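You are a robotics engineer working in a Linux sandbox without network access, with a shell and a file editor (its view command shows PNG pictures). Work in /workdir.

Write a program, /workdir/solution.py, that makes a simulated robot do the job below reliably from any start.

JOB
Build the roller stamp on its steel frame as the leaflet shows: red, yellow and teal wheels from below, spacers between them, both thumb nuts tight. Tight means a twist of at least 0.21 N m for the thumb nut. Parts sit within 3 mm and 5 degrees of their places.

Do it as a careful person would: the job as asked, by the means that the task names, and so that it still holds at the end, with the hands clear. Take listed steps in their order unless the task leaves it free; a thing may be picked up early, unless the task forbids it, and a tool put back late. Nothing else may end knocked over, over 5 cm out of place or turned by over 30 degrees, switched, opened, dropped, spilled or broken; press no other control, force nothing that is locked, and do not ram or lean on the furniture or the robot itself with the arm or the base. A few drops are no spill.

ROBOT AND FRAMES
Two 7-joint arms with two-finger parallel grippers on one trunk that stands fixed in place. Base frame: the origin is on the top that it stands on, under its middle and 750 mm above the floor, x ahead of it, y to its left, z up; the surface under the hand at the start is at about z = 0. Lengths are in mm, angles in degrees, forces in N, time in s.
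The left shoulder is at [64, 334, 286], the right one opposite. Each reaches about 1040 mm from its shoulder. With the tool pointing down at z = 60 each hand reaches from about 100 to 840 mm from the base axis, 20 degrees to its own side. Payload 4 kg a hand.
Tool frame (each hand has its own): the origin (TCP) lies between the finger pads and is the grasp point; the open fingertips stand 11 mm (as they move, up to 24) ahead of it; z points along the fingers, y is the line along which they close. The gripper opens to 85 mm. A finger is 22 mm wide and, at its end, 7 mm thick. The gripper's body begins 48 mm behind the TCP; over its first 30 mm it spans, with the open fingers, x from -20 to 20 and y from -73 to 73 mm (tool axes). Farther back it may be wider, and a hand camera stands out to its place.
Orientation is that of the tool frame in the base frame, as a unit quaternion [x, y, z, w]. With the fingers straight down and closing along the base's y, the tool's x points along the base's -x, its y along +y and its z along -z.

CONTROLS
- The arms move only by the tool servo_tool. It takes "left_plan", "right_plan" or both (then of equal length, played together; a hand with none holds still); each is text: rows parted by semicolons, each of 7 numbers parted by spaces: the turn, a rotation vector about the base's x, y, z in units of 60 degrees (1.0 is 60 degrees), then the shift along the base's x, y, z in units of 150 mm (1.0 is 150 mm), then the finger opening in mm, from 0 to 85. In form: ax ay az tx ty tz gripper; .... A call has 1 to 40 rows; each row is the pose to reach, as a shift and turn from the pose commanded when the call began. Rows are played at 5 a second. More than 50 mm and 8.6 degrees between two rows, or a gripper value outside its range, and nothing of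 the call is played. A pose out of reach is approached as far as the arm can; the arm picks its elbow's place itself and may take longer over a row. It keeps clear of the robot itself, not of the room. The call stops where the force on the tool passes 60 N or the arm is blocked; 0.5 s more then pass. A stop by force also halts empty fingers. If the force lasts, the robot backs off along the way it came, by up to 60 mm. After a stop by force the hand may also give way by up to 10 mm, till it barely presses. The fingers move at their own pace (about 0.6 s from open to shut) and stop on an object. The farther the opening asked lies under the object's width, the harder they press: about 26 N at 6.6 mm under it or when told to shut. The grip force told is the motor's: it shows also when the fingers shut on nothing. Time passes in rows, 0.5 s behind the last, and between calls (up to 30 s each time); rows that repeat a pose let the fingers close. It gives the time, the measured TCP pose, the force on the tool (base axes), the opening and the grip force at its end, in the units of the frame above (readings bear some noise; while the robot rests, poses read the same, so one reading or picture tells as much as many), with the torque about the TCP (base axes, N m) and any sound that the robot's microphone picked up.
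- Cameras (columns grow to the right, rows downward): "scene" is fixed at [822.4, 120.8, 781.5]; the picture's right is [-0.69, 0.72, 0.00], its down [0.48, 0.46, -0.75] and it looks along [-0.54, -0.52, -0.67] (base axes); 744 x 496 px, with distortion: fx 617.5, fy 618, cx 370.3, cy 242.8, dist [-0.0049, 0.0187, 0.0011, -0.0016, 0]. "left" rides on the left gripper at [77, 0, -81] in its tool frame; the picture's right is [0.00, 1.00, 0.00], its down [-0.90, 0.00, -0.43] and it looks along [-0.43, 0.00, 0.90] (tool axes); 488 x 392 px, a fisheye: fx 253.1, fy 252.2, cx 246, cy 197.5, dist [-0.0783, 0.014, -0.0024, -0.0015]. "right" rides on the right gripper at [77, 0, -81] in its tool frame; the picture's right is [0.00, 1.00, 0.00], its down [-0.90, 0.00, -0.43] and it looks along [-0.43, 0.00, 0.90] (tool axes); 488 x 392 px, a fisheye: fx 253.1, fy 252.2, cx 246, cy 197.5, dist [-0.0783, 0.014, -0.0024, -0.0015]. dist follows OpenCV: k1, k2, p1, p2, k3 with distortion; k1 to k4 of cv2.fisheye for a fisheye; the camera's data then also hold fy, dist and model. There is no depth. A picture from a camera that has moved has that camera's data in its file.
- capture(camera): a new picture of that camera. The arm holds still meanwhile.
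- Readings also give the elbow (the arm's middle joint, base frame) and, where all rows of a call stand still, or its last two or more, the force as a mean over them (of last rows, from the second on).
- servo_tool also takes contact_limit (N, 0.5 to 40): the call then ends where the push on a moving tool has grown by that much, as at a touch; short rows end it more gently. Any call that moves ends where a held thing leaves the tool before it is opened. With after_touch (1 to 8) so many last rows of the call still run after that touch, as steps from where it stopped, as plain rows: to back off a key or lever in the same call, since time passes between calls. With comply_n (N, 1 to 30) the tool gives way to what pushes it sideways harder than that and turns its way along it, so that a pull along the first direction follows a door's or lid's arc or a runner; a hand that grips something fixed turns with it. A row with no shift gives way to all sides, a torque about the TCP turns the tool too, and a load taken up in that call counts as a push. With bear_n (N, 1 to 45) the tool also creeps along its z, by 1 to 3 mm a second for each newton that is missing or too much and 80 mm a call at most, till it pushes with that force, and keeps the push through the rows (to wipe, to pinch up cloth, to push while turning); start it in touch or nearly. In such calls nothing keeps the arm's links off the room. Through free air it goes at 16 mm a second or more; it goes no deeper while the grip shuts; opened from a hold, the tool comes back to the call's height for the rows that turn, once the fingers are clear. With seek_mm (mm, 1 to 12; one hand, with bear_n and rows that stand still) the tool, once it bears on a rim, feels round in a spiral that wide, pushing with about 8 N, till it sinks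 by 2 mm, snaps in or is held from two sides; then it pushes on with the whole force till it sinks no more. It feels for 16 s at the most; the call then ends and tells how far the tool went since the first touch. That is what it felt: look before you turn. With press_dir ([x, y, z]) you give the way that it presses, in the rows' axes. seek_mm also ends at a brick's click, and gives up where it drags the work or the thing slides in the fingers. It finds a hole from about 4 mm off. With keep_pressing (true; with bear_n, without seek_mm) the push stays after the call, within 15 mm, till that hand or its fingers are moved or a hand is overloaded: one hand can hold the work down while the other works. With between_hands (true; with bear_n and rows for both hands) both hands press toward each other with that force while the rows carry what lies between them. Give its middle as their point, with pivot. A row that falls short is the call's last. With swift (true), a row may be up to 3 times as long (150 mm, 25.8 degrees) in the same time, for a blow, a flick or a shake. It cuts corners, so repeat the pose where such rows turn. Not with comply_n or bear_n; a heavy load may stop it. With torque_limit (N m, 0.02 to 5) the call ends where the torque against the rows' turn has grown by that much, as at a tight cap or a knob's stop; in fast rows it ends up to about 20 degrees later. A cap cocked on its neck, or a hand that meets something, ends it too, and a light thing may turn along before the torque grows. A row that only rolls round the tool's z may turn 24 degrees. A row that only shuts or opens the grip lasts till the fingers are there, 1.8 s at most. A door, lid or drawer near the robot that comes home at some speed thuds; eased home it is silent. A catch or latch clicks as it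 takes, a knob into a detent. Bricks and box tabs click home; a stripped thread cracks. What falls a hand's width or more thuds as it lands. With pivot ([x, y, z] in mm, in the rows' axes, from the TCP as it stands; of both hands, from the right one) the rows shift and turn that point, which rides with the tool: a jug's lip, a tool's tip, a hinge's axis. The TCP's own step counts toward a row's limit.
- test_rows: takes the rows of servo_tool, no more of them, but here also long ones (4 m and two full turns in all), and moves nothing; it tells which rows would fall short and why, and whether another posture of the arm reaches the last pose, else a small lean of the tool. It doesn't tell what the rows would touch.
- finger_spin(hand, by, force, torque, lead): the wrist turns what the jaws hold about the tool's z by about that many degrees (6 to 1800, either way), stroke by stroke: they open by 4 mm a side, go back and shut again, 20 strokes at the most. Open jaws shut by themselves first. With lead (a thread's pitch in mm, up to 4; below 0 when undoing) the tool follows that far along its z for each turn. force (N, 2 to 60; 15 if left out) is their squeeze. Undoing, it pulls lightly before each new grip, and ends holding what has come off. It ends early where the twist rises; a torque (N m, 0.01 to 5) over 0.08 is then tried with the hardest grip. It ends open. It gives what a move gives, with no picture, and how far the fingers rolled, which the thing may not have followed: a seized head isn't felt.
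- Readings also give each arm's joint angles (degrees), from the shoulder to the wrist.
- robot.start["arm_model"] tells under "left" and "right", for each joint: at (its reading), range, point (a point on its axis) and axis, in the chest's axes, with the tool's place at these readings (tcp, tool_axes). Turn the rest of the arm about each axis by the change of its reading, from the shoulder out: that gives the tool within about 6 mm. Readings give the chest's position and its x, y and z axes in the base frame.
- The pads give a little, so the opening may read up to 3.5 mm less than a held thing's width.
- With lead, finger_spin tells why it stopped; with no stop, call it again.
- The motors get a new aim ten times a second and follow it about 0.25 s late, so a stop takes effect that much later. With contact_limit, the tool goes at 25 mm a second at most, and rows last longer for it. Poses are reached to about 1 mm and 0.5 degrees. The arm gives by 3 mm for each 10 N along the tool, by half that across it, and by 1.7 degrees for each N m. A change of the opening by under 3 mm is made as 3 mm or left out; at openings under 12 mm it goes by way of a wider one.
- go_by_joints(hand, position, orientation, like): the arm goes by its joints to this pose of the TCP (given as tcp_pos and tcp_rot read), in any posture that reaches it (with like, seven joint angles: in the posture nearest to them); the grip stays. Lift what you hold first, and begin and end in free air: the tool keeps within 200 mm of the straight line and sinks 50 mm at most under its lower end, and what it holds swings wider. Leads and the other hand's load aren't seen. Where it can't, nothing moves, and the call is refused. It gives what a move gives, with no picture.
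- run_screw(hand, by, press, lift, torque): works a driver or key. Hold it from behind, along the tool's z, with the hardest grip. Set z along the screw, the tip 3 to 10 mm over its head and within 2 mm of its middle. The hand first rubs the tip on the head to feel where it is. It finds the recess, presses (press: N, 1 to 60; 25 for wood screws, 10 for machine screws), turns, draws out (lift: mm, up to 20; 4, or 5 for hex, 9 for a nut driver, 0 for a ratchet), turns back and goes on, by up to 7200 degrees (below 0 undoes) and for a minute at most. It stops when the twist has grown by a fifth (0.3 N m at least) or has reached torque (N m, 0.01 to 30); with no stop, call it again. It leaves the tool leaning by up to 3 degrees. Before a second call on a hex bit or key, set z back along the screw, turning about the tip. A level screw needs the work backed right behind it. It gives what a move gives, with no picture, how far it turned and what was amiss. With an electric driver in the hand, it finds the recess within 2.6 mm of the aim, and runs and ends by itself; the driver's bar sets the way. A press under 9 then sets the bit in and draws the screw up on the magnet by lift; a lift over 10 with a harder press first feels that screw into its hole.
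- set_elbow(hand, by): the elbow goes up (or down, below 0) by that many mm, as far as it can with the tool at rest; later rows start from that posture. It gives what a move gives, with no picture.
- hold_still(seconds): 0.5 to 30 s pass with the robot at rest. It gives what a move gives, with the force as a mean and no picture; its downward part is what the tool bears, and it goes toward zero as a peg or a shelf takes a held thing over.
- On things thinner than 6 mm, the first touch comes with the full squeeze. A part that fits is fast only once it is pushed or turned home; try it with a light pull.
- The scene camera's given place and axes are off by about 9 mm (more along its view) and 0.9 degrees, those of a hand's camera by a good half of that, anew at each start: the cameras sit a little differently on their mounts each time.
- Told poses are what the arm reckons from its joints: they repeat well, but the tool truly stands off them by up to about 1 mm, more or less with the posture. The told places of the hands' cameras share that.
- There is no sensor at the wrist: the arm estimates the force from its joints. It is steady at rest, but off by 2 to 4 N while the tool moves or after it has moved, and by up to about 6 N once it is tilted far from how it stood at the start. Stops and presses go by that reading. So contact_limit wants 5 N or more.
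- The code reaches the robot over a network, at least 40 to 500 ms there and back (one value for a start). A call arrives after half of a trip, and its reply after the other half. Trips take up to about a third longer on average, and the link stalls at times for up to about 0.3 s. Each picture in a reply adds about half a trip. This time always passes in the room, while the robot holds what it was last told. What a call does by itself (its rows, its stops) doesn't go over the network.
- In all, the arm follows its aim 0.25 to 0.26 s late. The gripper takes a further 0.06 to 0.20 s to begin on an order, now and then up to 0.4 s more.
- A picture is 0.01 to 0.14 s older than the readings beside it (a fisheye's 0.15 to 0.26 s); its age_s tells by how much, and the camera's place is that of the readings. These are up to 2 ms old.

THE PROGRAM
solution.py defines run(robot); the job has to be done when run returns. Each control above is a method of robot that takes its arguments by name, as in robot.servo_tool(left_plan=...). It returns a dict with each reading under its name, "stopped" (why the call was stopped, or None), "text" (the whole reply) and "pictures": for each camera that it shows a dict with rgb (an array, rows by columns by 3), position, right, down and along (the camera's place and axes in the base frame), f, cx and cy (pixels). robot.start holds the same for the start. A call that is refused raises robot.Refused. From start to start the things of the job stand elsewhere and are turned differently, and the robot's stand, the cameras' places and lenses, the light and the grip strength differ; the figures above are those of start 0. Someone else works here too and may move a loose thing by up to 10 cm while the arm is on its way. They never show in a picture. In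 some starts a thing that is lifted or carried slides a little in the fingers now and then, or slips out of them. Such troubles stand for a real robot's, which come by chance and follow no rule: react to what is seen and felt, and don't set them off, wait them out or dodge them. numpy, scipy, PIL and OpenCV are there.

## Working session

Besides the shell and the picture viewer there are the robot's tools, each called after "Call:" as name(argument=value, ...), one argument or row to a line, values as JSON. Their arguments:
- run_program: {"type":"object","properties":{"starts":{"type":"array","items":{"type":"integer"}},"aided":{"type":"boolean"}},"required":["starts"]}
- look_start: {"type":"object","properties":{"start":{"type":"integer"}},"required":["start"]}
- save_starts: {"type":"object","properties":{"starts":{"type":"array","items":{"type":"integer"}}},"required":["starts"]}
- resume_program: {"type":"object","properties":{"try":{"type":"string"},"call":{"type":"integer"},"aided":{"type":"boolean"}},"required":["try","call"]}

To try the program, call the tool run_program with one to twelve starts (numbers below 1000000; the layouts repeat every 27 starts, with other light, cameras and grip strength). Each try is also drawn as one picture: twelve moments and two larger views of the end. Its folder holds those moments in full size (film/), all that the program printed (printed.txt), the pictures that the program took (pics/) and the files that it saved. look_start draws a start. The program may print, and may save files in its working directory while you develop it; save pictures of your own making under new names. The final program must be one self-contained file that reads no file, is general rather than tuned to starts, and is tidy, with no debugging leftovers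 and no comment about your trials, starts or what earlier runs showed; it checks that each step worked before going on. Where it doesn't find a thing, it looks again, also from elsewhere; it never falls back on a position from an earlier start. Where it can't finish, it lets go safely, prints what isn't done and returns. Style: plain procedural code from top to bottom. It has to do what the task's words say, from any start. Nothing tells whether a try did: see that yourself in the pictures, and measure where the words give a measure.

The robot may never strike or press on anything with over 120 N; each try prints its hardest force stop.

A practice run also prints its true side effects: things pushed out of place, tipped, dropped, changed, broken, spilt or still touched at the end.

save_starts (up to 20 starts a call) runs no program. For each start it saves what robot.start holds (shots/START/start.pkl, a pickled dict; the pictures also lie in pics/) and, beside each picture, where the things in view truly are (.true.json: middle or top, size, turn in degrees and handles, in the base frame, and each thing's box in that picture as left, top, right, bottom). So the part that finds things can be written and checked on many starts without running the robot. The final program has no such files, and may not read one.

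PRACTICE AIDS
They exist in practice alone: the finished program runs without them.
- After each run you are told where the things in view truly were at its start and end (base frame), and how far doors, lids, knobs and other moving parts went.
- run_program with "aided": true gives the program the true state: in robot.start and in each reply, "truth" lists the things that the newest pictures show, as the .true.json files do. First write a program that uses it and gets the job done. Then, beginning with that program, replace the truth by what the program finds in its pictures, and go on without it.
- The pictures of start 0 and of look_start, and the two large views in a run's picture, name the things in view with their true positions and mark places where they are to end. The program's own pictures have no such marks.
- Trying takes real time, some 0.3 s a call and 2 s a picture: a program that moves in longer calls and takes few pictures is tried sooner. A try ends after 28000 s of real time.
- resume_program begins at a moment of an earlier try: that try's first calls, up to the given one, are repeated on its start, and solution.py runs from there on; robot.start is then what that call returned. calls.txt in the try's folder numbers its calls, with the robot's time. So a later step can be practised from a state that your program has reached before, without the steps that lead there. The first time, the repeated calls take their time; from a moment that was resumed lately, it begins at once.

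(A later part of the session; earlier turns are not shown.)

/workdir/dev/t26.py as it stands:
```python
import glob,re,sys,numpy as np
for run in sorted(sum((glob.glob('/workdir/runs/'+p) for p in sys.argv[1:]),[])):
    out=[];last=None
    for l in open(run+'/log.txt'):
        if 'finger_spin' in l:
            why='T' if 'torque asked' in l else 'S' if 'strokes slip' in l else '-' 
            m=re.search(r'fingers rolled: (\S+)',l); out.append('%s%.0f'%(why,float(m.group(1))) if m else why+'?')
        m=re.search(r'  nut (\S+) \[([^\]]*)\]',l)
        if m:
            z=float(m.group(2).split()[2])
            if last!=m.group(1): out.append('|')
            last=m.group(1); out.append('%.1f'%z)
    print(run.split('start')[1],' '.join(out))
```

```bash
cd /workdir; dev/ev $(cd runs; ls -d 044_*); python3 dev/t26.py '044*'; grep -A400 "WORK tighten" runs/044_start138/log.txt | cut -c1-330 | sed 's/follow True . //; s/tilt 0.0 //; s/finger_spin right//; s/.lead.: 1.25, //; s/the twist at the wrist rose to the torque asked for/TORQUE/' | head -50
```

```text
121 | 23:SURVEY []; 45:put frameL; 47:slid frameL 3.1/5.2/5°; 269:put handleL; real 1755 cpu 104
122 | 23:SURVEY []; 43:put frameL; 45:slid frameL 2.9/-0.3/3°; 272:!the left arm fell short of its aim(handleL); 357:!the thumb nut unseen(nutR); real 1637 cpu 100
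132 | 23:SURVEY []; 43:put frameL; real 1539 cpu 98
133 | 23:SURVEY []; 41:put handleR; 66:put frameL(tealR); 421:NOTHREAD nutR; 461:replan nutR; real 1834 cpu 113
134 | 23:SURVEY []; 41:put frameR; 90:replan spacerR; real 1627 cpu 95
135 | 23:SURVEY []; 42:put frameL; 44:slid frameL -0.1/5.0/2°; 111:slid spacerR -1.8/-0.0/-0°; 287:put handleL(nutR); 469:NOTHREAD nutR; real 1748 cpu 109
136 | 23:SURVEY []; 39:put frameL; real 1648 cpu 97
137 | 23:SURVEY []; 44:put frameL; 46:slid frameL 5.4/7.2/8°; 99:replan spacerR; 269:handleR cost6.7; 285:put handleR; 316:slid handleR 0.9/3.3/-2°; real 1679 cpu 107
138 | 23:SURVEY []; 41:put frameL(yellowR)(handleL); 336:slid plateR 4.3/13.8/21°; 339:!the cheek plate or the frame is not to be seen(plateR); 339:put plateR(nutR); real 1716 cpu 131
139 | 23:SURVEY []; 41:put frameR; real 1585 cpu 93
140 | 23:SURVEY []; 39:put handleL; 64:put frameL; 66:slid frameL 3.0/10.3/8°; real 1673 cpu 113
141 | 23:SURVEY []; 41:put handleL; 66:put frameL(nutR); 380:nutL cost10.9; 396:put nutL(nutL); 408:nutR cost11.4; 424:put nutR; 432:nutL cost6.5; 451:put nutL(nutL); real 1867 cpu 217
121 | 80.0 -1030 76.4 -1030 72.0 T161 72.4 | 80.1 -1030 76.4 -1030 73.1 T264 72.4 | 72.3 T2 72.3 | 72.2 T48 72.4
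122 | 80.2 -1030 77.5 -1030 73.3 T161 72.4 | 80.4 -1030 76.5 -1030 73.0 T220 73.1 | 72.7 T1 72.9 | 72.7 T32 72.2
132 | 80.0 -1030 77.3 -1030 73.5 T160 72.1 | 80.0 -1030 76.4 -1030 73.1 T204 73.1 | 72.7 T48 72.9 | 72.1 T32 72.2
133 | 80.2 -1030 76.2 -1030 72.9 T161 73.0 | 80.6 -1030 76.5 -1030 73.0 T295 73.0 | 73.2 T1 73.3 | 73.0 T12 73.1
134 | 79.8 -1030 76.0 -1030 73.1 T185 72.3 | 80.0 -1030 76.6 -1030 73.1 T186 72.9 | 72.6 T11 71.7 | 72.9 T21 72.7
135 | 79.8 -1030 76.4 -1030 72.4 T161 72.2 | 80.1 -1030 76.2 -1030 72.9 T219 73.0 | 72.7 T1 72.9 | 72.6 T2 72.7
136 | 79.9 -1030 76.0 -1030 72.9 T161 72.2 | 79.9 -1030 75.8 -1030 72.5 T186 72.4 | 72.2 T1 72.1 | 72.2 T18 71.9
137 | 80.0 -1030 77.4 -1030 72.3 T186 72.6 | 80.5 -1030 76.1 -1030 73.5 T236 73.5 | 72.3 T10 72.2 | 72.9 T1 72.9
138 | 80.2 -1030 77.2 -1030 73.7 T185 73.2 | 80.2 -1030 76.1 -1030 72.3 T204 72.8 | 73.2 T11 73.2 | 72.5 T22 72.5
139 | 80.1 -1030 76.5 -1030 72.6 T161 72.9 | 80.2 -1030 75.8 -1030 72.1 T245 73.0 | 73.1 T1 73.1 | 72.7 T11 72.6
140 | 80.2 -1030 77.3 -1030 74.0 T161 72.5 | 80.0 -1030 76.2 -1030 72.6 T362 72.5 | 72.6 T32 72.8 | 72.2 T32 72.0
141 | 79.7 -1030 76.3 -1030 73.5 T161 73.2 | 79.7 -1030 75.4 -1030 71.8 T205 71.9 | 72.9 T32 72.9 | 71.8 T11 71.9
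 479   752 ==== WORK tighten_nuts ([0.36, 0.31, 0.27],)
 485   763   frame [ 338.  -480.9    0. ] yaw 57.6 q 0.72 m 0.60 n 480  
 487   765   frame [ 337.7 -480.6    0. ] yaw 57.6 q 0.74 m 0.62 n 480  
 496   783   frame [ 338.2 -481.3    0. ] yaw 57.4 q 0.51 m 0.42 n 507  
 496   783   nut 58.0 [ 369.4 -432.4   80.2] post [ 369.4 -432.5] 
 504   791    .  {'by': 1800, 'force': 24, 'torque': 0.36} [370.8, -433.3, 96.4] F [-0.8, 3.2, 0.0] w 44.7 Q [22, 31, 55, 127, -40, 42, -135]  fingers rolled: 1030.0 | strokes: 6
 511   873   frame [ 338.7 -481.     0. ] yaw 57.6 q 0.48 m 0.40 n 1131  
 511   873   nut 58.0 [ 369.7 -432.3   77.2] post [ 369.8 -432.1] 
 518   882    .  {'by': 1800, 'force': 24, 'torque': 0.36} [370.5, -432.6, 93.9] F [-0.7, 3.1, 1.2] w 44.3 Q [24, 32, 59, 128, -43, 42, -132]  fingers rolled: 1030.0 | strokes: 6
 525   962   frame [ 338.5 -481.     0. ] yaw 57.5 q 0.49 m 0.41 n 1140  
 525   962   nut 58.0 [ 369.7 -432.    73.7] post [ 369.7 -432.1] 
 533   972    .  {'by': 400, 'force': 24, 'torque': 0.36} [369.4, -432.9, 92.4] F [0.3, 2.0, -0.2] w 42.8 Q [-5, 24, 18, 126, -14, 32, 2] TORQUE fingers rolled: 185.0 | strokes: 3
 537   992   frame [ 337.5 -481.5    0. ] yaw 56.9 q 0.60 m 0.50 n 1293  
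 537   992   nut 58.0 [ 369.2 -432.9   73.2] post [ 369.2 -432.9] 
 540  1000   frame [ 338.2 -481.2    0. ] yaw 57.3 q 0.68 m 0.57 n 483  
 540  1000   nut -54.0 [ 308.9 -526.6   80.2] post [ 309.1 -526.6] 
 548  1008    .  {'by': 1800, 'force': 24, 'torque': 0.36} [309.1, -526.3, 95.6] F [0.0, 3.3, 0.1] w 42.8 Q [9, 35, 67, 130, -47, 45, -127]  fingers rolled: 1030.0 | strokes: 6
 555  1089   frame [ 338.3 -480.7    0. ] yaw 57.5 q 0.56 m 0.47 n 1144  
 555  1089   nut -54.0 [ 308.9 -526.5   76.1] post [ 309.3 -526.3] 
 561  1097    .  {'by': 1800, 'force': 24, 'torque': 0.36} [307.6, -525.7, 91.4] F [-1.0, 3.1, 0.4] w 41.6 Q [8, 36, 65, 129, -47, 46, -127]  fingers rolled: 1030.0 | strokes: 6
 568  1177   frame [ 338.2 -480.8    0. ] yaw 57.4 q 0.59 m 0.49 n 1133  
 568  1177   nut -54.0 [ 308.7 -526.4   72.3] post [ 309.1 -526.2] 
 576  1187    .  {'by': 400, 'force': 24, 'torque': 0.36} [308.7, -527.4, 90.2] F [-0.7, 1.5, -2.7] w 41.6 Q [-17, 24, 29, 128, -22, 32, -4] TORQUE fingers rolled: 204.0 | strokes: 3
 580  1208   frame [ 337.  -480.5    0. ] yaw 56.7 q 0.63 m 0.52 n 1014  
 580  1208   nut -54.0 [ 307.3 -525.7   72.8] post [ 307.4 -525.7] 
 584  1217   frame [ 338.1 -480.7    0. ] yaw 57.2 q 0.54 m 0.45 n 513  
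 584  1217   nut 58.0 [ 369.5 -431.9   73.2] post [ 369.5 -432. ] 
 592  1226    .  {'by': 400, 'force': 24, 'torque': 0.36} [369.7, -432.6, 92.2] F [1.2, 2.2, 0.9] w 44.1 Q [-29, 24, -14, 126, 11, 31, 108] TORQUE fingers rolled: 11.0 | strokes: 2
 596  1241   frame [ 338.4 -480.8    0. ] yaw 57.3 q 0.57 m 0.48 n 741  
 596  1241   nut 58.0 [ 369.7 -432.    73.2] post [ 369.8 -432. ] 
 599  1245   frame [ 338.  -480.4    0. ] yaw 56.9 q 0.70 m 0.58 n 490  
 599  1245   nut -54.0 [ 308.5 -525.6   72.5] post [ 308.5 -525.7] 
 603  1250    .  {'by': 400, 'force': 24, 'torque': 0.36} [308.0, -525.4, 91.8] F [0.1, 1.6, 0.1] w 44.7 Q [-42, 23, -5, 128, 4, 30, 102] TORQUE fingers rolled: 22.0 | strokes: 2
 607  1265   frame [ 338.  -480.7    0. ] yaw 56.5 q 0.87 m 0.73 n 532  
 607  1265   nut -54.0 [ 308.1 -525.6   72.5] post [ 308.2 -525.7] 
 611  1280    slow work_at 23
 611  1280 PRINT The roller stamp is built and both thumb nuts are tight.
 611  1280 END real 1716 cpu 131
```

```bash
cd /workdir; dev/lg 044_start138 0 95 250 | grep -v "firm\|slow"; grep "follow.*frame" runs/044_start138/log.txt | awk '{print $1,$7,$8,$9,$10,$11,$12}' | tr -d '[]' | head -40 | column -c 200
```

```text
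 0 0 ==== WORK look_for (['red wheel', 'yellow wheel', 'teal whe
 23 43 SURVEY missing [] [0.6, 0.59] [[-1.7, -0.4, 0.8, -0.2, -0.1, -0.3], [-0.8, 0.9, 4.6, 0.0, 0.1, 0.4]]
 23 43 ==== WORK prepare_site ()
 23 43 SITE [325. -343. 0.] 90
 23 43 TAKE frame left cost 0.73 grip 0.60 w 8 pick [-77. 613. 83. 4. 45. 167.] place [-66. 658. 83. -7. 54. 207.] at [325. -343. 0.]
 30 76 follow True 1 frame [221.5 -333.1 0. ] yaw 113.4 q 0.81 m 0.68 n 372 
 34 82 follow True 1 frame [221.6 -333.2 0. ] yaw 113.5 q 0.86 m 0.71 n 356 
 41 93 took True 8.0 [-0.3 1.7 -0.3]
 41 93 PUT left [325. -343. 0.] 90
 43 95 grip True [0.2 -0.3 0. ] [-0. -0. -0.] 
 49 104 follow True 2 frame [324.1 -343.4 -0. ] yaw 90.2 q 0.92 m 0.77 n 674 
 49 104 SITE [325. -343. 0.] 90
 49 104 ==== WORK add_part (('red wheel', -54.0, 11, 78),)
 49 104 TAKE red wheel right cost 1.46 grip 0.67 w 52 pick [-40. 275. 50. -27. 18. 152.] place [-4. 293. 47. -29. 19. 144.] at [324. -397. 11.]
 56 118 follow True 1 red wheel [216.1 -521. 14. ] yaw -165.0 q 0.64 m 0.58 n 172 
 61 125 follow True 1 red wheel [215.7 -521.1 14. ] yaw -165.0 q 0.60 m 0.54 n 174 
 65 132 took True 51.7 [-0.7 0.2 0.2]
 67 134 grip True [0.3 -0.1 0. ] [0. 0. -0.] 
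 69 136 grip True [0.2 -0.1 0. ] [0. -0. -0.] 
 69 136 follow True 2 frame [325.1 -343.7 -0. ] yaw 90.2 q 0.72 m 0.60 n 662 
 74 142 . right {'cl': 12} [326.7, -395.6, 89.2] F [0.7, 1.0, 1.8] w 51.7 touch 3
 76 150 worked 3 -0.6
 76 150 thread True [325. -398.2 12.4] seat [325.3 -397.7 11. ]
 80 152 follow True 2 frame [325.4 -343.1 0. ] yaw 90.6 q 0.68 m 0.57 n 636 
 80 152 follow True 2 red wheel [326. -397.2 11.2] yaw 90.2 q 0.55 m 0.47 n 235 
 80 152 ==== WORK add_part (('spacer', -54.0, 21.5, 78),)
 80 152 TAKE spacer right cost 0.07 grip 0.00 w 24 pick [-44. 345. 57. -0. 21. 256.] place [-14. 274. 66. -0. 14. 75.] at [326. -397. 22.]
 82 156 . go_by_joints right {'position': [250.0, -730.0, 260.0], 'orientation': [0.766044443118978, -0.6427876096865394, -4.690669376351366e-17, -3.9359389436709925e-17], 'like': [np.float64(-64.59228189105153), 20, 0, 90, 0, np.float64(69.452181434
 87 164 follow True 1 spacer [309.2 -568. 12.5] yaw 60.0 q 0.84 m 0.82 n 61 
 92 170 follow True 1 spacer [309.4 -567.7 12.5] yaw 60.0 q 0.72 m 0.71 n 63 bash: column: command not found
```

View /workdir/runs/044_start138/film.png

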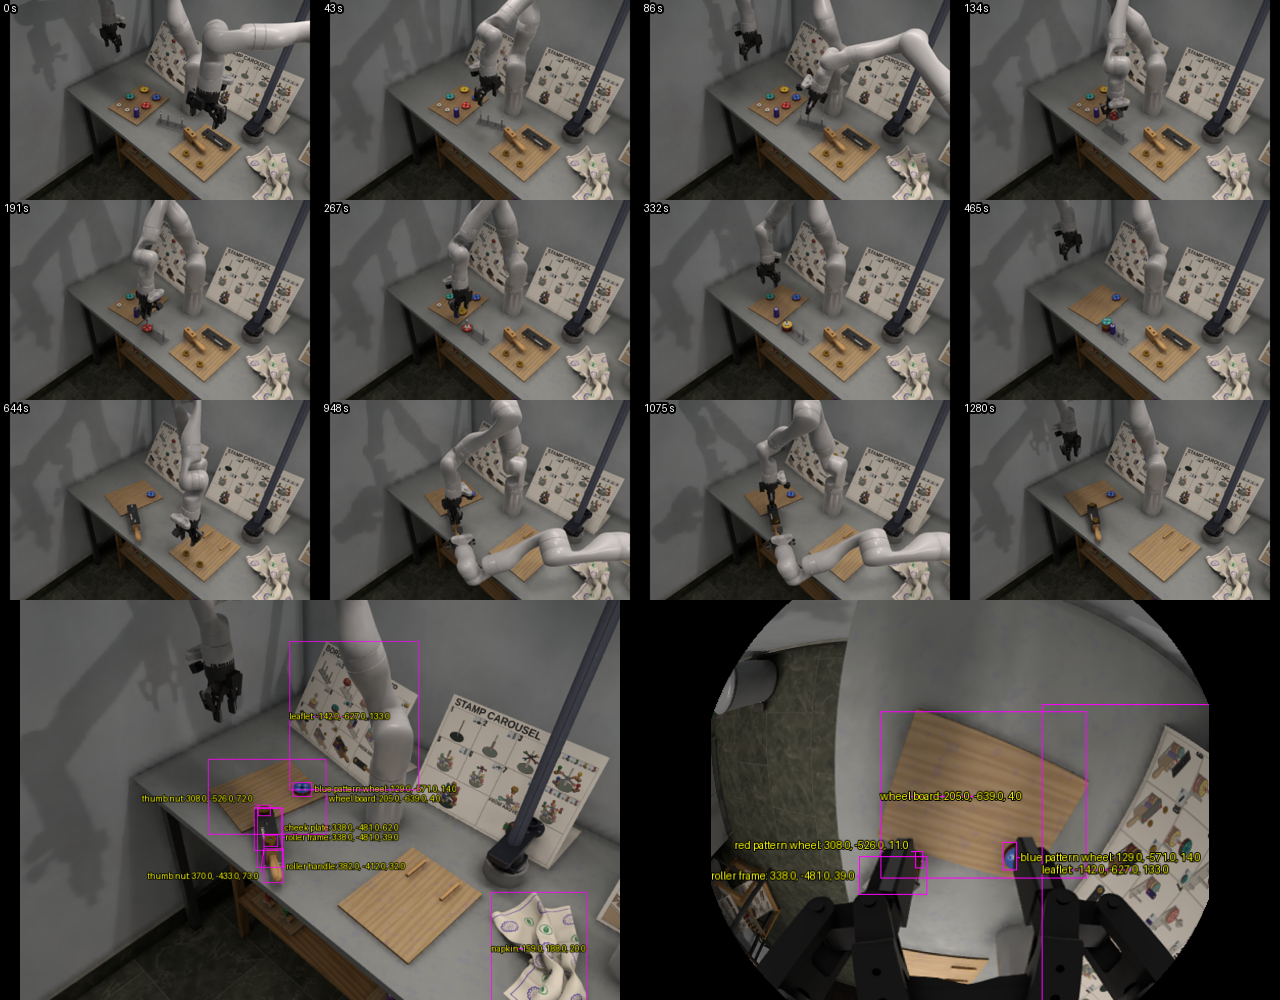

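```bash
cd /workdir; dev/lg 044_start138 270 420 250
```

```text
 273 426 . left {} [234.9, -189.3, 152.3] F [0.1, 0.0, -0.3] w 0.0 stopped in row 6 (left hand): the held thing left the tool; the commanded pose is now the 
 273 428 PRINT Trying again: a part slipped out of the fingers
 274 429 AROUND [235. -189. 152.]
 284 453 missing []
 284 453 TAKE handle left cost 0.60 grip 0.60 w 28 pick [-67. 476. 80. -19. 30. 234.] place [-64. 598. 77. -10. 43. 213.] at [324. -303. 32.]
 290 471 follow True 1 handle [221.4 -200.5 35.2] yaw 75.1 q 0.60 m 0.56 n 134 
 294 476 follow True 1 handle [221.4 -200.6 35.2] yaw 75.4 q 0.67 m 0.63 n 132 
 301 486 took True 27.9 [-0.3 1.4 -0.5]
 303 488 firm 0.68 m 0.69 / 0.63
 303 488 grip True [-0.3 0.1 0. ] [0. 0. 0.] 
 305 490 firm 0.31 m 0.61 / 0.63
 305 490 grip True [-0. 0.2 0. ] [-0. 0. 0.] 
 305 490 follow True 2 frame [323.4 -345.2 0. ] yaw 89.9 q 0.72 m 0.60 n 889 
 311 501 worked 1 0.3
 311 501 thread True [324. -303.2 32.6] seat [323.5 -303.2 32.3]
 315 504 follow True 2 frame [323.5 -344.9 -0. ] yaw 89.7 q 0.65 m 0.54 n 838 
 315 504 follow True 2 handle [324.4 -303. 30.8] yaw 90.0 q 0.63 m 0.56 n 216 
 315 504 slow work_at 18
 315 504 ==== WORK add_part (('cheek plate', 0, 62.5, 78),)
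 315 504 TAKE cheek plate right cost 1.58 grip 0.40 w 48 pick [70. 257. 55. -0. 9. 162.] place [1. 264. 97. 0. 20. 91.] at [323. -345. 62.]
 322 520 follow True 1 cheek plate [148.5 -106.2 20. ] yaw 87.3 q 0.90 m 0.81 n 182 
 327 527 follow True 1 cheek plate [148.5 -106.7 20. ] yaw 87.4 q 0.85 m 0.77 n 178 
 334 536 took True 48.1 [0.4 0. -0.1]
 336 539 firm 0.84 m 0.09 / 0.63
 336 539 grip True [4.3 -0. 13.8] [0. 21. 0.] 
 339 542 firm 0.25 m 0.48 / 0.48
 339 542 grip True [0.1 0.1 0. ] [-0. 0. -0.] 
 339 542 follow False 2 frame [323.5 -344.9 -0. ] yaw 89.7 q 0.65 m 0.54 n 838 
 339 542 PRINT Trying again: the cheek plate or the frame is not to be seen
 339 542 PUT right [149. -107. 20.] 87
 341 547 firm 0.19 m 0.51 / 0.48
 341 547 grip True [0.1 0. 0. ] [0. 0. 0.] 
 347 556 follow True 2 cheek plate [148.7 -110.4 20. ] yaw 87.3 q 0.92 m 0.77 n 396 
 347 556 AROUND [296. -375. 150.]
 350 560 . go_by_joints right {'position': [250.0, -730.0, 260.0], 'orientation': [0.766044443118978, -0.6427876096865394, -4.690669376351366e-17, -3.9359389436709925e-17], 'like': [np.float64(-64.59228189105153), 20, 0, 90, 0, np.float64(69.45218143
 358 582 missing []
 358 582 TAKE cheek plate right cost 1.62 grip 0.40 w 48 pick [69. 254. 55. -0. 8. 162.] place [-25. 319. 97. 0. 26. 98.] at [338. -481. 63.]
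 364 593 follow True 1 cheek plate [148.4 -110.7 20. ] yaw 87.4 q 0.85 m 0.76 n 182 
 368 599 follow True 1 cheek plate [148.5 -111.3 20. ] yaw 87.4 q 0.75 m 0.68 n 176 
 375 608 took True 48.1 [1. 0.6 0.1]
 377 611 firm 0.94 m 0.70 / 0.53
 377 611 grip True [-0.3 -0.4 -0. ] [0. 0. -0.] 
 379 613 firm 0.55 m 0.65 / 0.53
 379 613 grip True [-0.1 -0.3 -0. ] [0. 0. -0.] 
 379 613 follow True 2 frame [338.8 -480.3 0. ] yaw 57.0 q 0.67 m 0.55 n 304 
 386 624 worked 2 0.3
 386 624 thread True [339.9 -480.6 62.4] seat [338.8 -480.3 62.5]
 390 627 follow True 2 cheek plate [339.7 -480.7 62.5] yaw 57.0 tilt 0.7 q 0.89 m 0.75 n 281 
 390 627 slow work_at 12
 390 627 ==== WORK add_part (('thumb nut', 58.0, 80, 78),)
 390 627 TAKE thumb nut right cost 0.00 grip 0.00 w 29 pick [35. 309. 57. 0. 16. 215.] place [-18. 327. 122. -0. 32. 270.] at [370. -432. 80.]
 393 631 . go_by_joints right {'position': [250.0, -730.0, 260.0], 'orientation': [0.766044443118978, -0.6427876096865394, -4.690669376351366e-17, -3.9359389436709925e-17], 'like': [np.float64(-64.59228189105153), 20, 0, 90, 0, np.float64(69.45218143
 398 642 follow True 1 thumb nut [313.8 -154.6 15. ] yaw -180.0 q 0.71 m 0.69 n 71 
 403 648 follow True 1 thumb nut [313.7 -154.6 15. ] yaw -180.0 q 0.72 m 0.70 n 71 
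 410 657 took True 30.0 [-0.1 0. -0.3]
 412 661 firm 0.94 m 0.69 / 0.67
 412 661 grip True [0.1 0.5 -0. ] [-0. -0. -0.] 
 414 663 firm 0.39 m 0.72 / 0.67
 414 663 grip True [-0. 0.2 -0. ] [-0. -0. -0.] 
 414 663 follow True 2 frame [338.5 -480.6 0. ] yaw 57.1 q 0.68 m 0.57 n 732 
 419 669 . right {'cl': 5} [370.7, -431.7, 98.2] F [-1.9, 2.1, 1.0] w 30.0 touch 5
 419 671 worked 0 0.1
 419 671 thread True [369.9 -431.3 80.1] seat [370. -431.9 80. ]
```

```bash
cd /workdir; cat parts/7_job.py
```

```text
# ---------------------------------------------------------------- taking and placing parts

def let_go(hand):
    HANDS[hand]['held'] = None
    set_fingers(hand, min(85, width_of(hand) + 12))


def close_on(part, move):
    """Grips a part as planned; tells False if the plan doesn't hold, as when the part has been moved."""
    hand, grip = move['hand'], move['grip']
    make_ready(hand, grip['opening'])
    if not all(within_reach(hand, move[end] @ grip['pose'], loaded(grip, part)) for end in ('start', 'goal')):
        return False
    part['pose'] = move['start']
    swing(hand, part['pose'] @ grip['pose'])
    lowest = carried(part['pose'] @ grip['pose'], hand_skin(grip['opening']))[:, 2].min()
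    for height in (skin_at(part)[:, 2].max() + 9 - lowest, 0):
        views = [look(hand)]
        screened = height == 0 and len(visible_edges(views[0], part, solids_of(*neighbours(part)))[0]) < 35
        if not follow(part, views) and not screened:
            HANDS[hand]['shunned'].append(part['pose'] @ grip['pose'])
            raise Trouble(f"the {part['kind']} is not to be seen where it was")
        (shift, turn), aside = offset_of(part['pose'], move['start']), way_in(grip, part, part['pose'])
        if shift > 5 or turn > 5 or aside is None or notice_moves(part, views):
            return False
        entry = shifted(part['pose'] @ grip['pose'], aside)
        settle(hand, raised(entry, tool_of(hand)[2, 3] - entry[2, 3]))
        reach_to(hand, raised(entry, height))
    if aside.any():
        HANDS[hand]['way out'].append(entry)
        reach_to(hand, shifted(entry, -aside))
    set_fingers(hand, 0)
    if abs(width_of(hand) - grip['width'] + 1) > 3:
        raise Trouble(f"the fingers missed the {part['kind']}")
    return True


def take(part, move):
    """Grips a part, sees how it sits between the fingers while it still rests, and lifts it."""
    hand = move['hand']
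    if not close_on(part, move):
        return False
    fit([part], [look(hand)], FLAT, (6, 4, 2.5, 1.3))
    tool = tool_of(hand)
    HANDS[hand].update(held=part, grip=inverse(part['pose']) @ tool, origin=part['pose'])
    try:
        rise(hand)
    except Trouble:
        HANDS[hand]['shunned'].append(tool)
        if HANDS[hand]['held'] is not None:
            feel_to(hand, tool, 7)
            let_go(hand)
        raise
    return True


def measure_grip(hand, view):
    """Checks how the held part sits between the fingers, where it may have slid; tells whether it was seen."""
    part, tool = HANDS[hand]['held'], tool_of(hand)
    axes = tool[:3, :3]
    firm = fitted(part, [view], (6, 1, 0, 0, 0, 0), (4, 2.5, 1.3), axes=axes)
    if offset_of(firm['pose'], part['pose'])[0] < 1.4 and firm['match'] > 0.6 * part['match']:
        HANDS[hand]['grip'] = inverse((firm['pose'] + part['pose']) / 2) @ tool
        return True
    pads = tool @ pose_of((0, 0, finger_reach(width_of(hand)) - 6))
    in_pads = inverse(pads) @ part['pose']

    def refit(trial, reaches):
        trial = fitted(trial, [view], (6, 0, 6, 0, 9, 0), reaches, (part,), axes)
        slide = offset_of(trial['pose'] @ inverse(in_pads), raised(pads, -3))[0]
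        return dict(trial, quality=trial['quality'] * np.interp(slide, (6, 14), (1, 0)))

    poses = [raised(pads @ pose_of((x, 0, 0), (0, pitch, 0)) @ in_pads, -drop)
             for x, drop, pitch in grid((-2, 2), (0, 4, 8), (-20, -10, 0, 10, 20))]
    slid = refit(best_of([refit(dict(part, pose=pose), (5, 3)) for pose in poses]), (3, 2, 1.3))
    seen = slid if slid['quality'] > 1.2 * firm['quality'] else firm
    if seen['quality'] > 0.7 * SURE:
        part.update(seen)
        HANDS[hand]['grip'] = inverse(seen['pose']) @ tool
    return seen['quality'] > 0.7 * SURE


def put_down(hand, goal):
    """Sets the held part on the table or a board."""
    part = HANDS[hand]['held']
    swing(hand, goal @ HANDS[hand]['grip'])
    view = look(hand)
    measure_grip(hand, view)
    if notice_moves(part, [masked(view, solids_of(part))]):
        raise Trouble(f"something has been moved near the place for the {part['kind']}")
    tool = goal @ HANDS[hand]['grip']
    swing(hand, tool)
    feel_to(hand, raised(tool, -1), 14)
    let_go(hand)
    part.update(pose=goal, flat=True)
    views = [look(hand)]
    rise(hand)
    if not follow(part, views + [look(hand)]):
        raise Trouble(f"the {part['kind']} did not stay where it was put")


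def lookouts(hand, tool, frame):
    """Two poses near the given one, well apart, that show much of the frame and keep the load off the table's edge."""
    bulk, here, options = bulk_of(hand), tool_of(hand), []
    for angle, distance in grid(np.arange(0, 360, 30), (35, 55)):
        pose = aloft(shifted(tool, distance * heading(angle)), bulk)
        if ease_of(hand, pose) > 0:
            view = dict(RIG['view'], told=pose @ inverse(here) @ RIG['view']['told'])
            load = placed(form_of(HANDS[hand]['held'])['solids'], pose @ inverse(HANDS[hand]['grip']))
            points = visible_edges(view, frame, load)[0]
            steep = unit(camera_of(view)[:3, 3] - points)[:, 2]
            safety = min(1, 1 - distance * heading(angle)[0] / 80)
            options.append((safety * np.sum(steep ** 2 * (1 + points[:, 2] / 20)), len(options), pose))
    poses = [pose for _, _, pose in sorted(options, reverse=True)] or [tool]
    return [pose for pose in poses if apart(pose, poses[0]) > 55][:1] + poses[:1]


def work_down(hand, goal):
    """Leads a held part down its post, and wiggles it where it catches on the step below the thread."""
    for _ in range(3):
        if tool_of(hand)[2, 3] > goal[2, 3] + 1:
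            glide(hand, goal, step=5, contact_limit=12)
        if tool_of(hand)[2, 3] < goal[2, 3] + 1.3:
            return
        pressing = raised(goal, max(0, tool_of(hand)[2, 3] - goal[2, 3] - 2.5))
        ring = [turned(shifted(pressing, nudge), nudge[1] * UP) for nudge in circle(1.7, count=8)]
        play(hand, [pressing] + ring + ring[:1] + [pressing] * 2)


def thread_on(hand, step, twin, spread):
    """Brings the held part over its post and down it as far as the hand may go; tells whether it went on."""
    part, frame = HANDS[hand]['held'], known('frame')[0]
    views, seen = [], False
    for pose in lookouts(hand, seat_of(step) @ twin @ HANDS[hand]['grip'], frame):
        swing(hand, pose)
        view = look(hand)
        seen |= measure_grip(hand, view)
        views.append(masked(view, solids_of(part)))
    if not seen or not follow(frame, views, (part,)):
        raise Trouble(f'the {step[0]} or the frame is not to be seen')
    notice_moves(frame, views, (part,))
    seat = seat_of(step) @ twin
    tool = seat @ HANDS[hand]['grip']
    height = release_height(tool, width_of(hand), part, 15)
    if height is None or ease_of(hand, tool) < -0.2:
        raise Trouble(f'the {step[0]} sits badly in the fingers')
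    travel = step[3] - skin_at(part, seat)[:, 2].min()
    swing(hand, tool)
    for nudge in [0 * UP, *circle(spread, count=6)]:
        entry = shifted(tool, nudge + travel * UP)
        settle(hand, raised(entry, 4))
        glide(hand, raised(entry, -min(10, travel - height)), step=2, contact_limit=5)
        if entry[2, 3] - tool_of(hand)[2, 3] > min(6, travel - height - 2):
            work_down(hand, shifted(tool, nudge + height * UP))
            return True
    return False


def mount(part, move, step):
    """Puts a held part on its post and looks where it has come to rest."""
    hand, frame = move['hand'], known('frame')[0]
    twin = inverse(seat_of(step)) @ move['goal']
    if not any(thread_on(hand, step, twin, spread) for spread in (1.6, 1.1, 2.4)):
        raise Trouble(f'the {step[0]} does not go onto its post')
    let_go(hand)
    part.update(pose=seat_of(step), flat=True)
    views = [look(hand)]
    rise(hand)
    views.append(look(hand))
    if step[0] != 'cheek plate':        # the plate hides the frame from above
        follow(frame, views)
    if not follow(part, views):
        raise Trouble(f'the {step[0]} is not to be seen on its post')


def look_for(kinds):
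    """Surveys the bench, from other sides each time, while something of these kinds is missing."""
    for round_number in range(3):
        if set(kinds) & set(missing()):
            survey(round_number)
    return True


def find(kind):
    if not known(kind):
        look_for([kind])
    if not known(kind):
        raise Impasse(f'there is no {kind} to be seen')
    return known(kind)


def push_free(part):
    """Slides a part that no hand can take out into the open, and looks where it has got to."""
    push = push_aside(part)
    if push is None:
        raise Trouble(f"no hand can take the {part['kind']}")
    hand, start, end = push
    make_ready(hand, 0)
    swing(hand, start)
    reach_to(hand, start)
    glide(hand, end, step=5, contact_limit=15)
    glide(hand, shifted(tool_of(hand), 4 * unit((start - end)[:3, 3])))
    forget(part)
    look_around(end[:3, 3] + 30 * unit((end - start)[:3, 3]))


def slide_stamp(move):
    """Draws the stamp over the table by its cheek plate, and looks at the place that it has left."""
    frame = known('frame')[0]
    if close_on(frame, move):
        start = tool_of('right')
        glide('right', shifted(start, (move['goal'] - move['start'])[:3, 3]), step=4, contact_limit=25)
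        frame['pose'] = RIG['site'] = shifted(frame['pose'], (tool_of('right') - start)[:3, 3] * (1, 1, 0))
        let_go('right')
        look_around(move['start'][:3, 3])


def set_aside(part, final=None):
    """Stands a part on a free spot, or else first clears away what hinders taking it, or pushes it free."""
    move = move_aside(part, list(ways_to_pick(part, part['pose'])), final)
    if move is not None:
        if take(part, move):
            put_down(move['hand'], move['goal'])
        return
    for other in sorted(neighbours(part), key=lambda other: apart(other['pose'], part['pose'])):
        if other['kind'] in GRIPS and other['kind'] != 'frame' and any(ways_to_pick(part, part['pose'], (other,))):
            move = move_aside(other, list(ways_to_pick(other, other['pose'])))
            if move is not None and take(other, move):
                return put_down(move['hand'], move['goal'])
    move = move_from(part) if part['kind'] == 'thumb nut' and BUILT else None
    if move is not None:
        return slide_stamp(move)
    push_free(part)


def empty_hands():
    """Sets down or lets go what the hands hold, and raises them."""
    for hand in ('right', 'left'):
        state, part = HANDS[hand], HANDS[hand]['held']
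        if part is not None:
            rise(hand)
            grip = {'pose': state['grip'], 'width': int(width_of(hand)), 'cost': 0}
            move = move_aside(part, [{'hand': hand, 'grip': grip, 'cost': 0}])
            put_down(hand, move['goal'] if move else state['origin'])
        elif state['opening'] == 0:
            let_go(hand)
        rise(hand)


def recover():
    """Empties the hands and looks at the place where the work went wrong."""
    place = min((tool_of(hand)[:3, 3] for hand in HANDS), key=lambda point: point[2])
    empty_hands()
    RIG['overhead'] = OVERHEAD + 40
    look_around(place)


def work_at(task, *arguments):
    """Repeats a task till it tells that it is done, recovering from what goes wrong."""
    upset, patience = False, 40
    while patience > 0:
        patience -= 1
        try:
            if upset:
                recover()
            upset = False
            RIG['overhead'] = max([OVERHEAD] + [skin_at(thing)[:, 2].max() + 9 for thing in THINGS])
            if task(*arguments):
                return
        except Trouble as trouble:
            print('Trying again:', trouble)
            upset, patience = True, patience - 2
    raise Impasse('it keeps going wrong')


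# ---------------------------------------------------------------- the job

def prepare_site():
    """Clears room in reach of both hands and stands the frame there."""
    frame = find('frame')[0]
    RIG['site'] = site = choose_site()
    for blocker in in_the_way(site):
        if blocker['kind'] in GRIPS:
            step = next(step for step in STEPS if step[0] == blocker['kind'])
            set_aside(blocker, site @ pose_of((step[1], 0, step[2])))
            return False
    shift, turn = offset_of(frame['pose'], site)
    if shift < 12 and turn < 8:
        return True
    picks = list(ways_to_pick(frame, frame['pose']))
    for share in (1, 0.6):
        move = best_move(frame, picks, turned(site, (1 - share) * turn_between(site, frame['pose'])), 1)
        if move is not None:
            if take(frame, move):
                put_down(move['hand'], move['goal'])
            return False
    set_aside(frame)
    return False


def seated(part, step):
    seat = seat_of(step)
    pose = twin_near(part, seat)
    turn = turn_between(seat, pose)
    square = np.hypot(*turn[:2]) < (4 if form_of(part)['round'] else 1.8) and abs(turn[2]) < 4
    return square and apart(pose, seat) < 2.5 and -4 < pose[2, 3] - seat[2, 3] < 3


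def add_part(step):
    """Brings the step's part onto the frame, by way of a free spot where one grip can't do it."""
    find('frame')
    part = min(find(step[0]), key=lambda part: apart(part['pose'], seat_of(step)))
    if seated(part, step):
        forget(part)
        BUILT.append(list(step))
        FORMS['frame'] = assembly_form(BUILT)
        return True
    move = move_home(part, part['pose'], seat_of(step)) if part['flat'] else None
    if move is None:
        set_aside(part, seat_of(step))
    elif take(part, move):
        mount(part, move, step)
    return False


def see_nut(step, views):
    """Measures where a nut is on its post."""
    if not follow(known('frame')[0], views):
        raise Trouble('the stamp is not where it was')
    FORMS['frame'] = assembly_form([other for other in BUILT if other is not step])
    nut = on_post((*step[:2], NUT_HOME, step[3]), views)
    if nut['quality'] >= SURE:
        step[2] = nut['pose'][2, 3]
    FORMS['frame'] = assembly_form(BUILT)
    if nut['quality'] < SURE:
        raise Trouble('a thumb nut is not to be seen on its post')
    return nut['pose'][:3, 3]


def screw_down(step, twists):
    """Spins a nut with the right hand till it is down on the cheek plate and has taken the first of the twists."""
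    grip, views = GRIPS['thumb nut'][0], []
    unwind('right')
    set_fingers('right', grip['opening'])
    for _ in range(8):
        bearing = posture_of('right', down(seat_of(step)[:3, 3], 0))[0]
        swing('right', level(*seat_of(step)[:3, 3], bearing + 312) @ raised(grip['pose'], 15))
        place = see_nut(step, views + [look('right')])
        tool = level(*place[:2], max(step[2], NUT_HOME) + 1, bearing + 312) @ grip['pose']
        settle('right', raised(tool, 18))
        reach_to('right', tool)
        settle('right', tool)
        by = 400 if step[2] < NUT_HOME + 1.5 else 1800
        stopped = control('finger_spin', hand='right', by=by, force=24, lead=PITCH, torque=twists[0]) or ''
        HANDS['right']['opening'] = width_of('right')
        set_fingers('right', grip['opening'])
        views = [look('right')]
        rise('right')
        if 'torque asked for' in stopped:
            see_nut(step, views + [look('right')])
            if step[2] < NUT_HOME + 3:
                return
        elif 'strokes slip' in stopped and len(twists) > 1:
            twists.pop(0)
    raise Trouble('a thumb nut does not come tight')


def tighten_nuts(twists):
    """Holds the stamp by its handle with the left hand and tightens both nuts, then each of them once more."""
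    frame = find('frame')[0]
    others = solids_of(*all_but(frame))
    holds = [grip for grip in HOLDS if room_at(frame['pose'] @ grip['pose'], grip['opening'], others) > 3]
    if not holds:
        raise Trouble('the left hand has no room to hold the handle')
    if not close_on(frame, {'hand': 'left', 'grip': holds[0], 'start': frame['pose'], 'goal': frame['pose']}):
        return False
    for step in BUILT[-2:] * 2:
        screw_down(step, twists)
    park('right')
    set_fingers('left', holds[0]['opening'])
    park('left')
    return True


def withdraw():
    """Sets down what the hands hold and takes them away from the work."""
    try:
        empty_hands()
        for hand in HANDS:
            park(hand)
    except Trouble as trouble:
        print('The hands could not be taken away:', trouble)


def run(robot):
    RIG.update(robot=robot, reply=robot.start, overhead=OVERHEAD)
    to_do = [('find the parts', look_for, KIT), ('stand the frame in reach of both hands', prepare_site),
             *[('put on the ' + step[0], add_part, step) for step in STEPS],
             ('tighten the thumb nuts', tighten_nuts, list(TWISTS))]
    try:
        while to_do:
            work_at(*to_do[0][1:])
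            to_do.pop(0)
        print('The roller stamp is built and both thumb nuts are tight.')
    except Impasse as impasse:
        print(f'Giving up, as {impasse}. Not done:', ', '.join(task[0] for task in to_do))
    withdraw()
```

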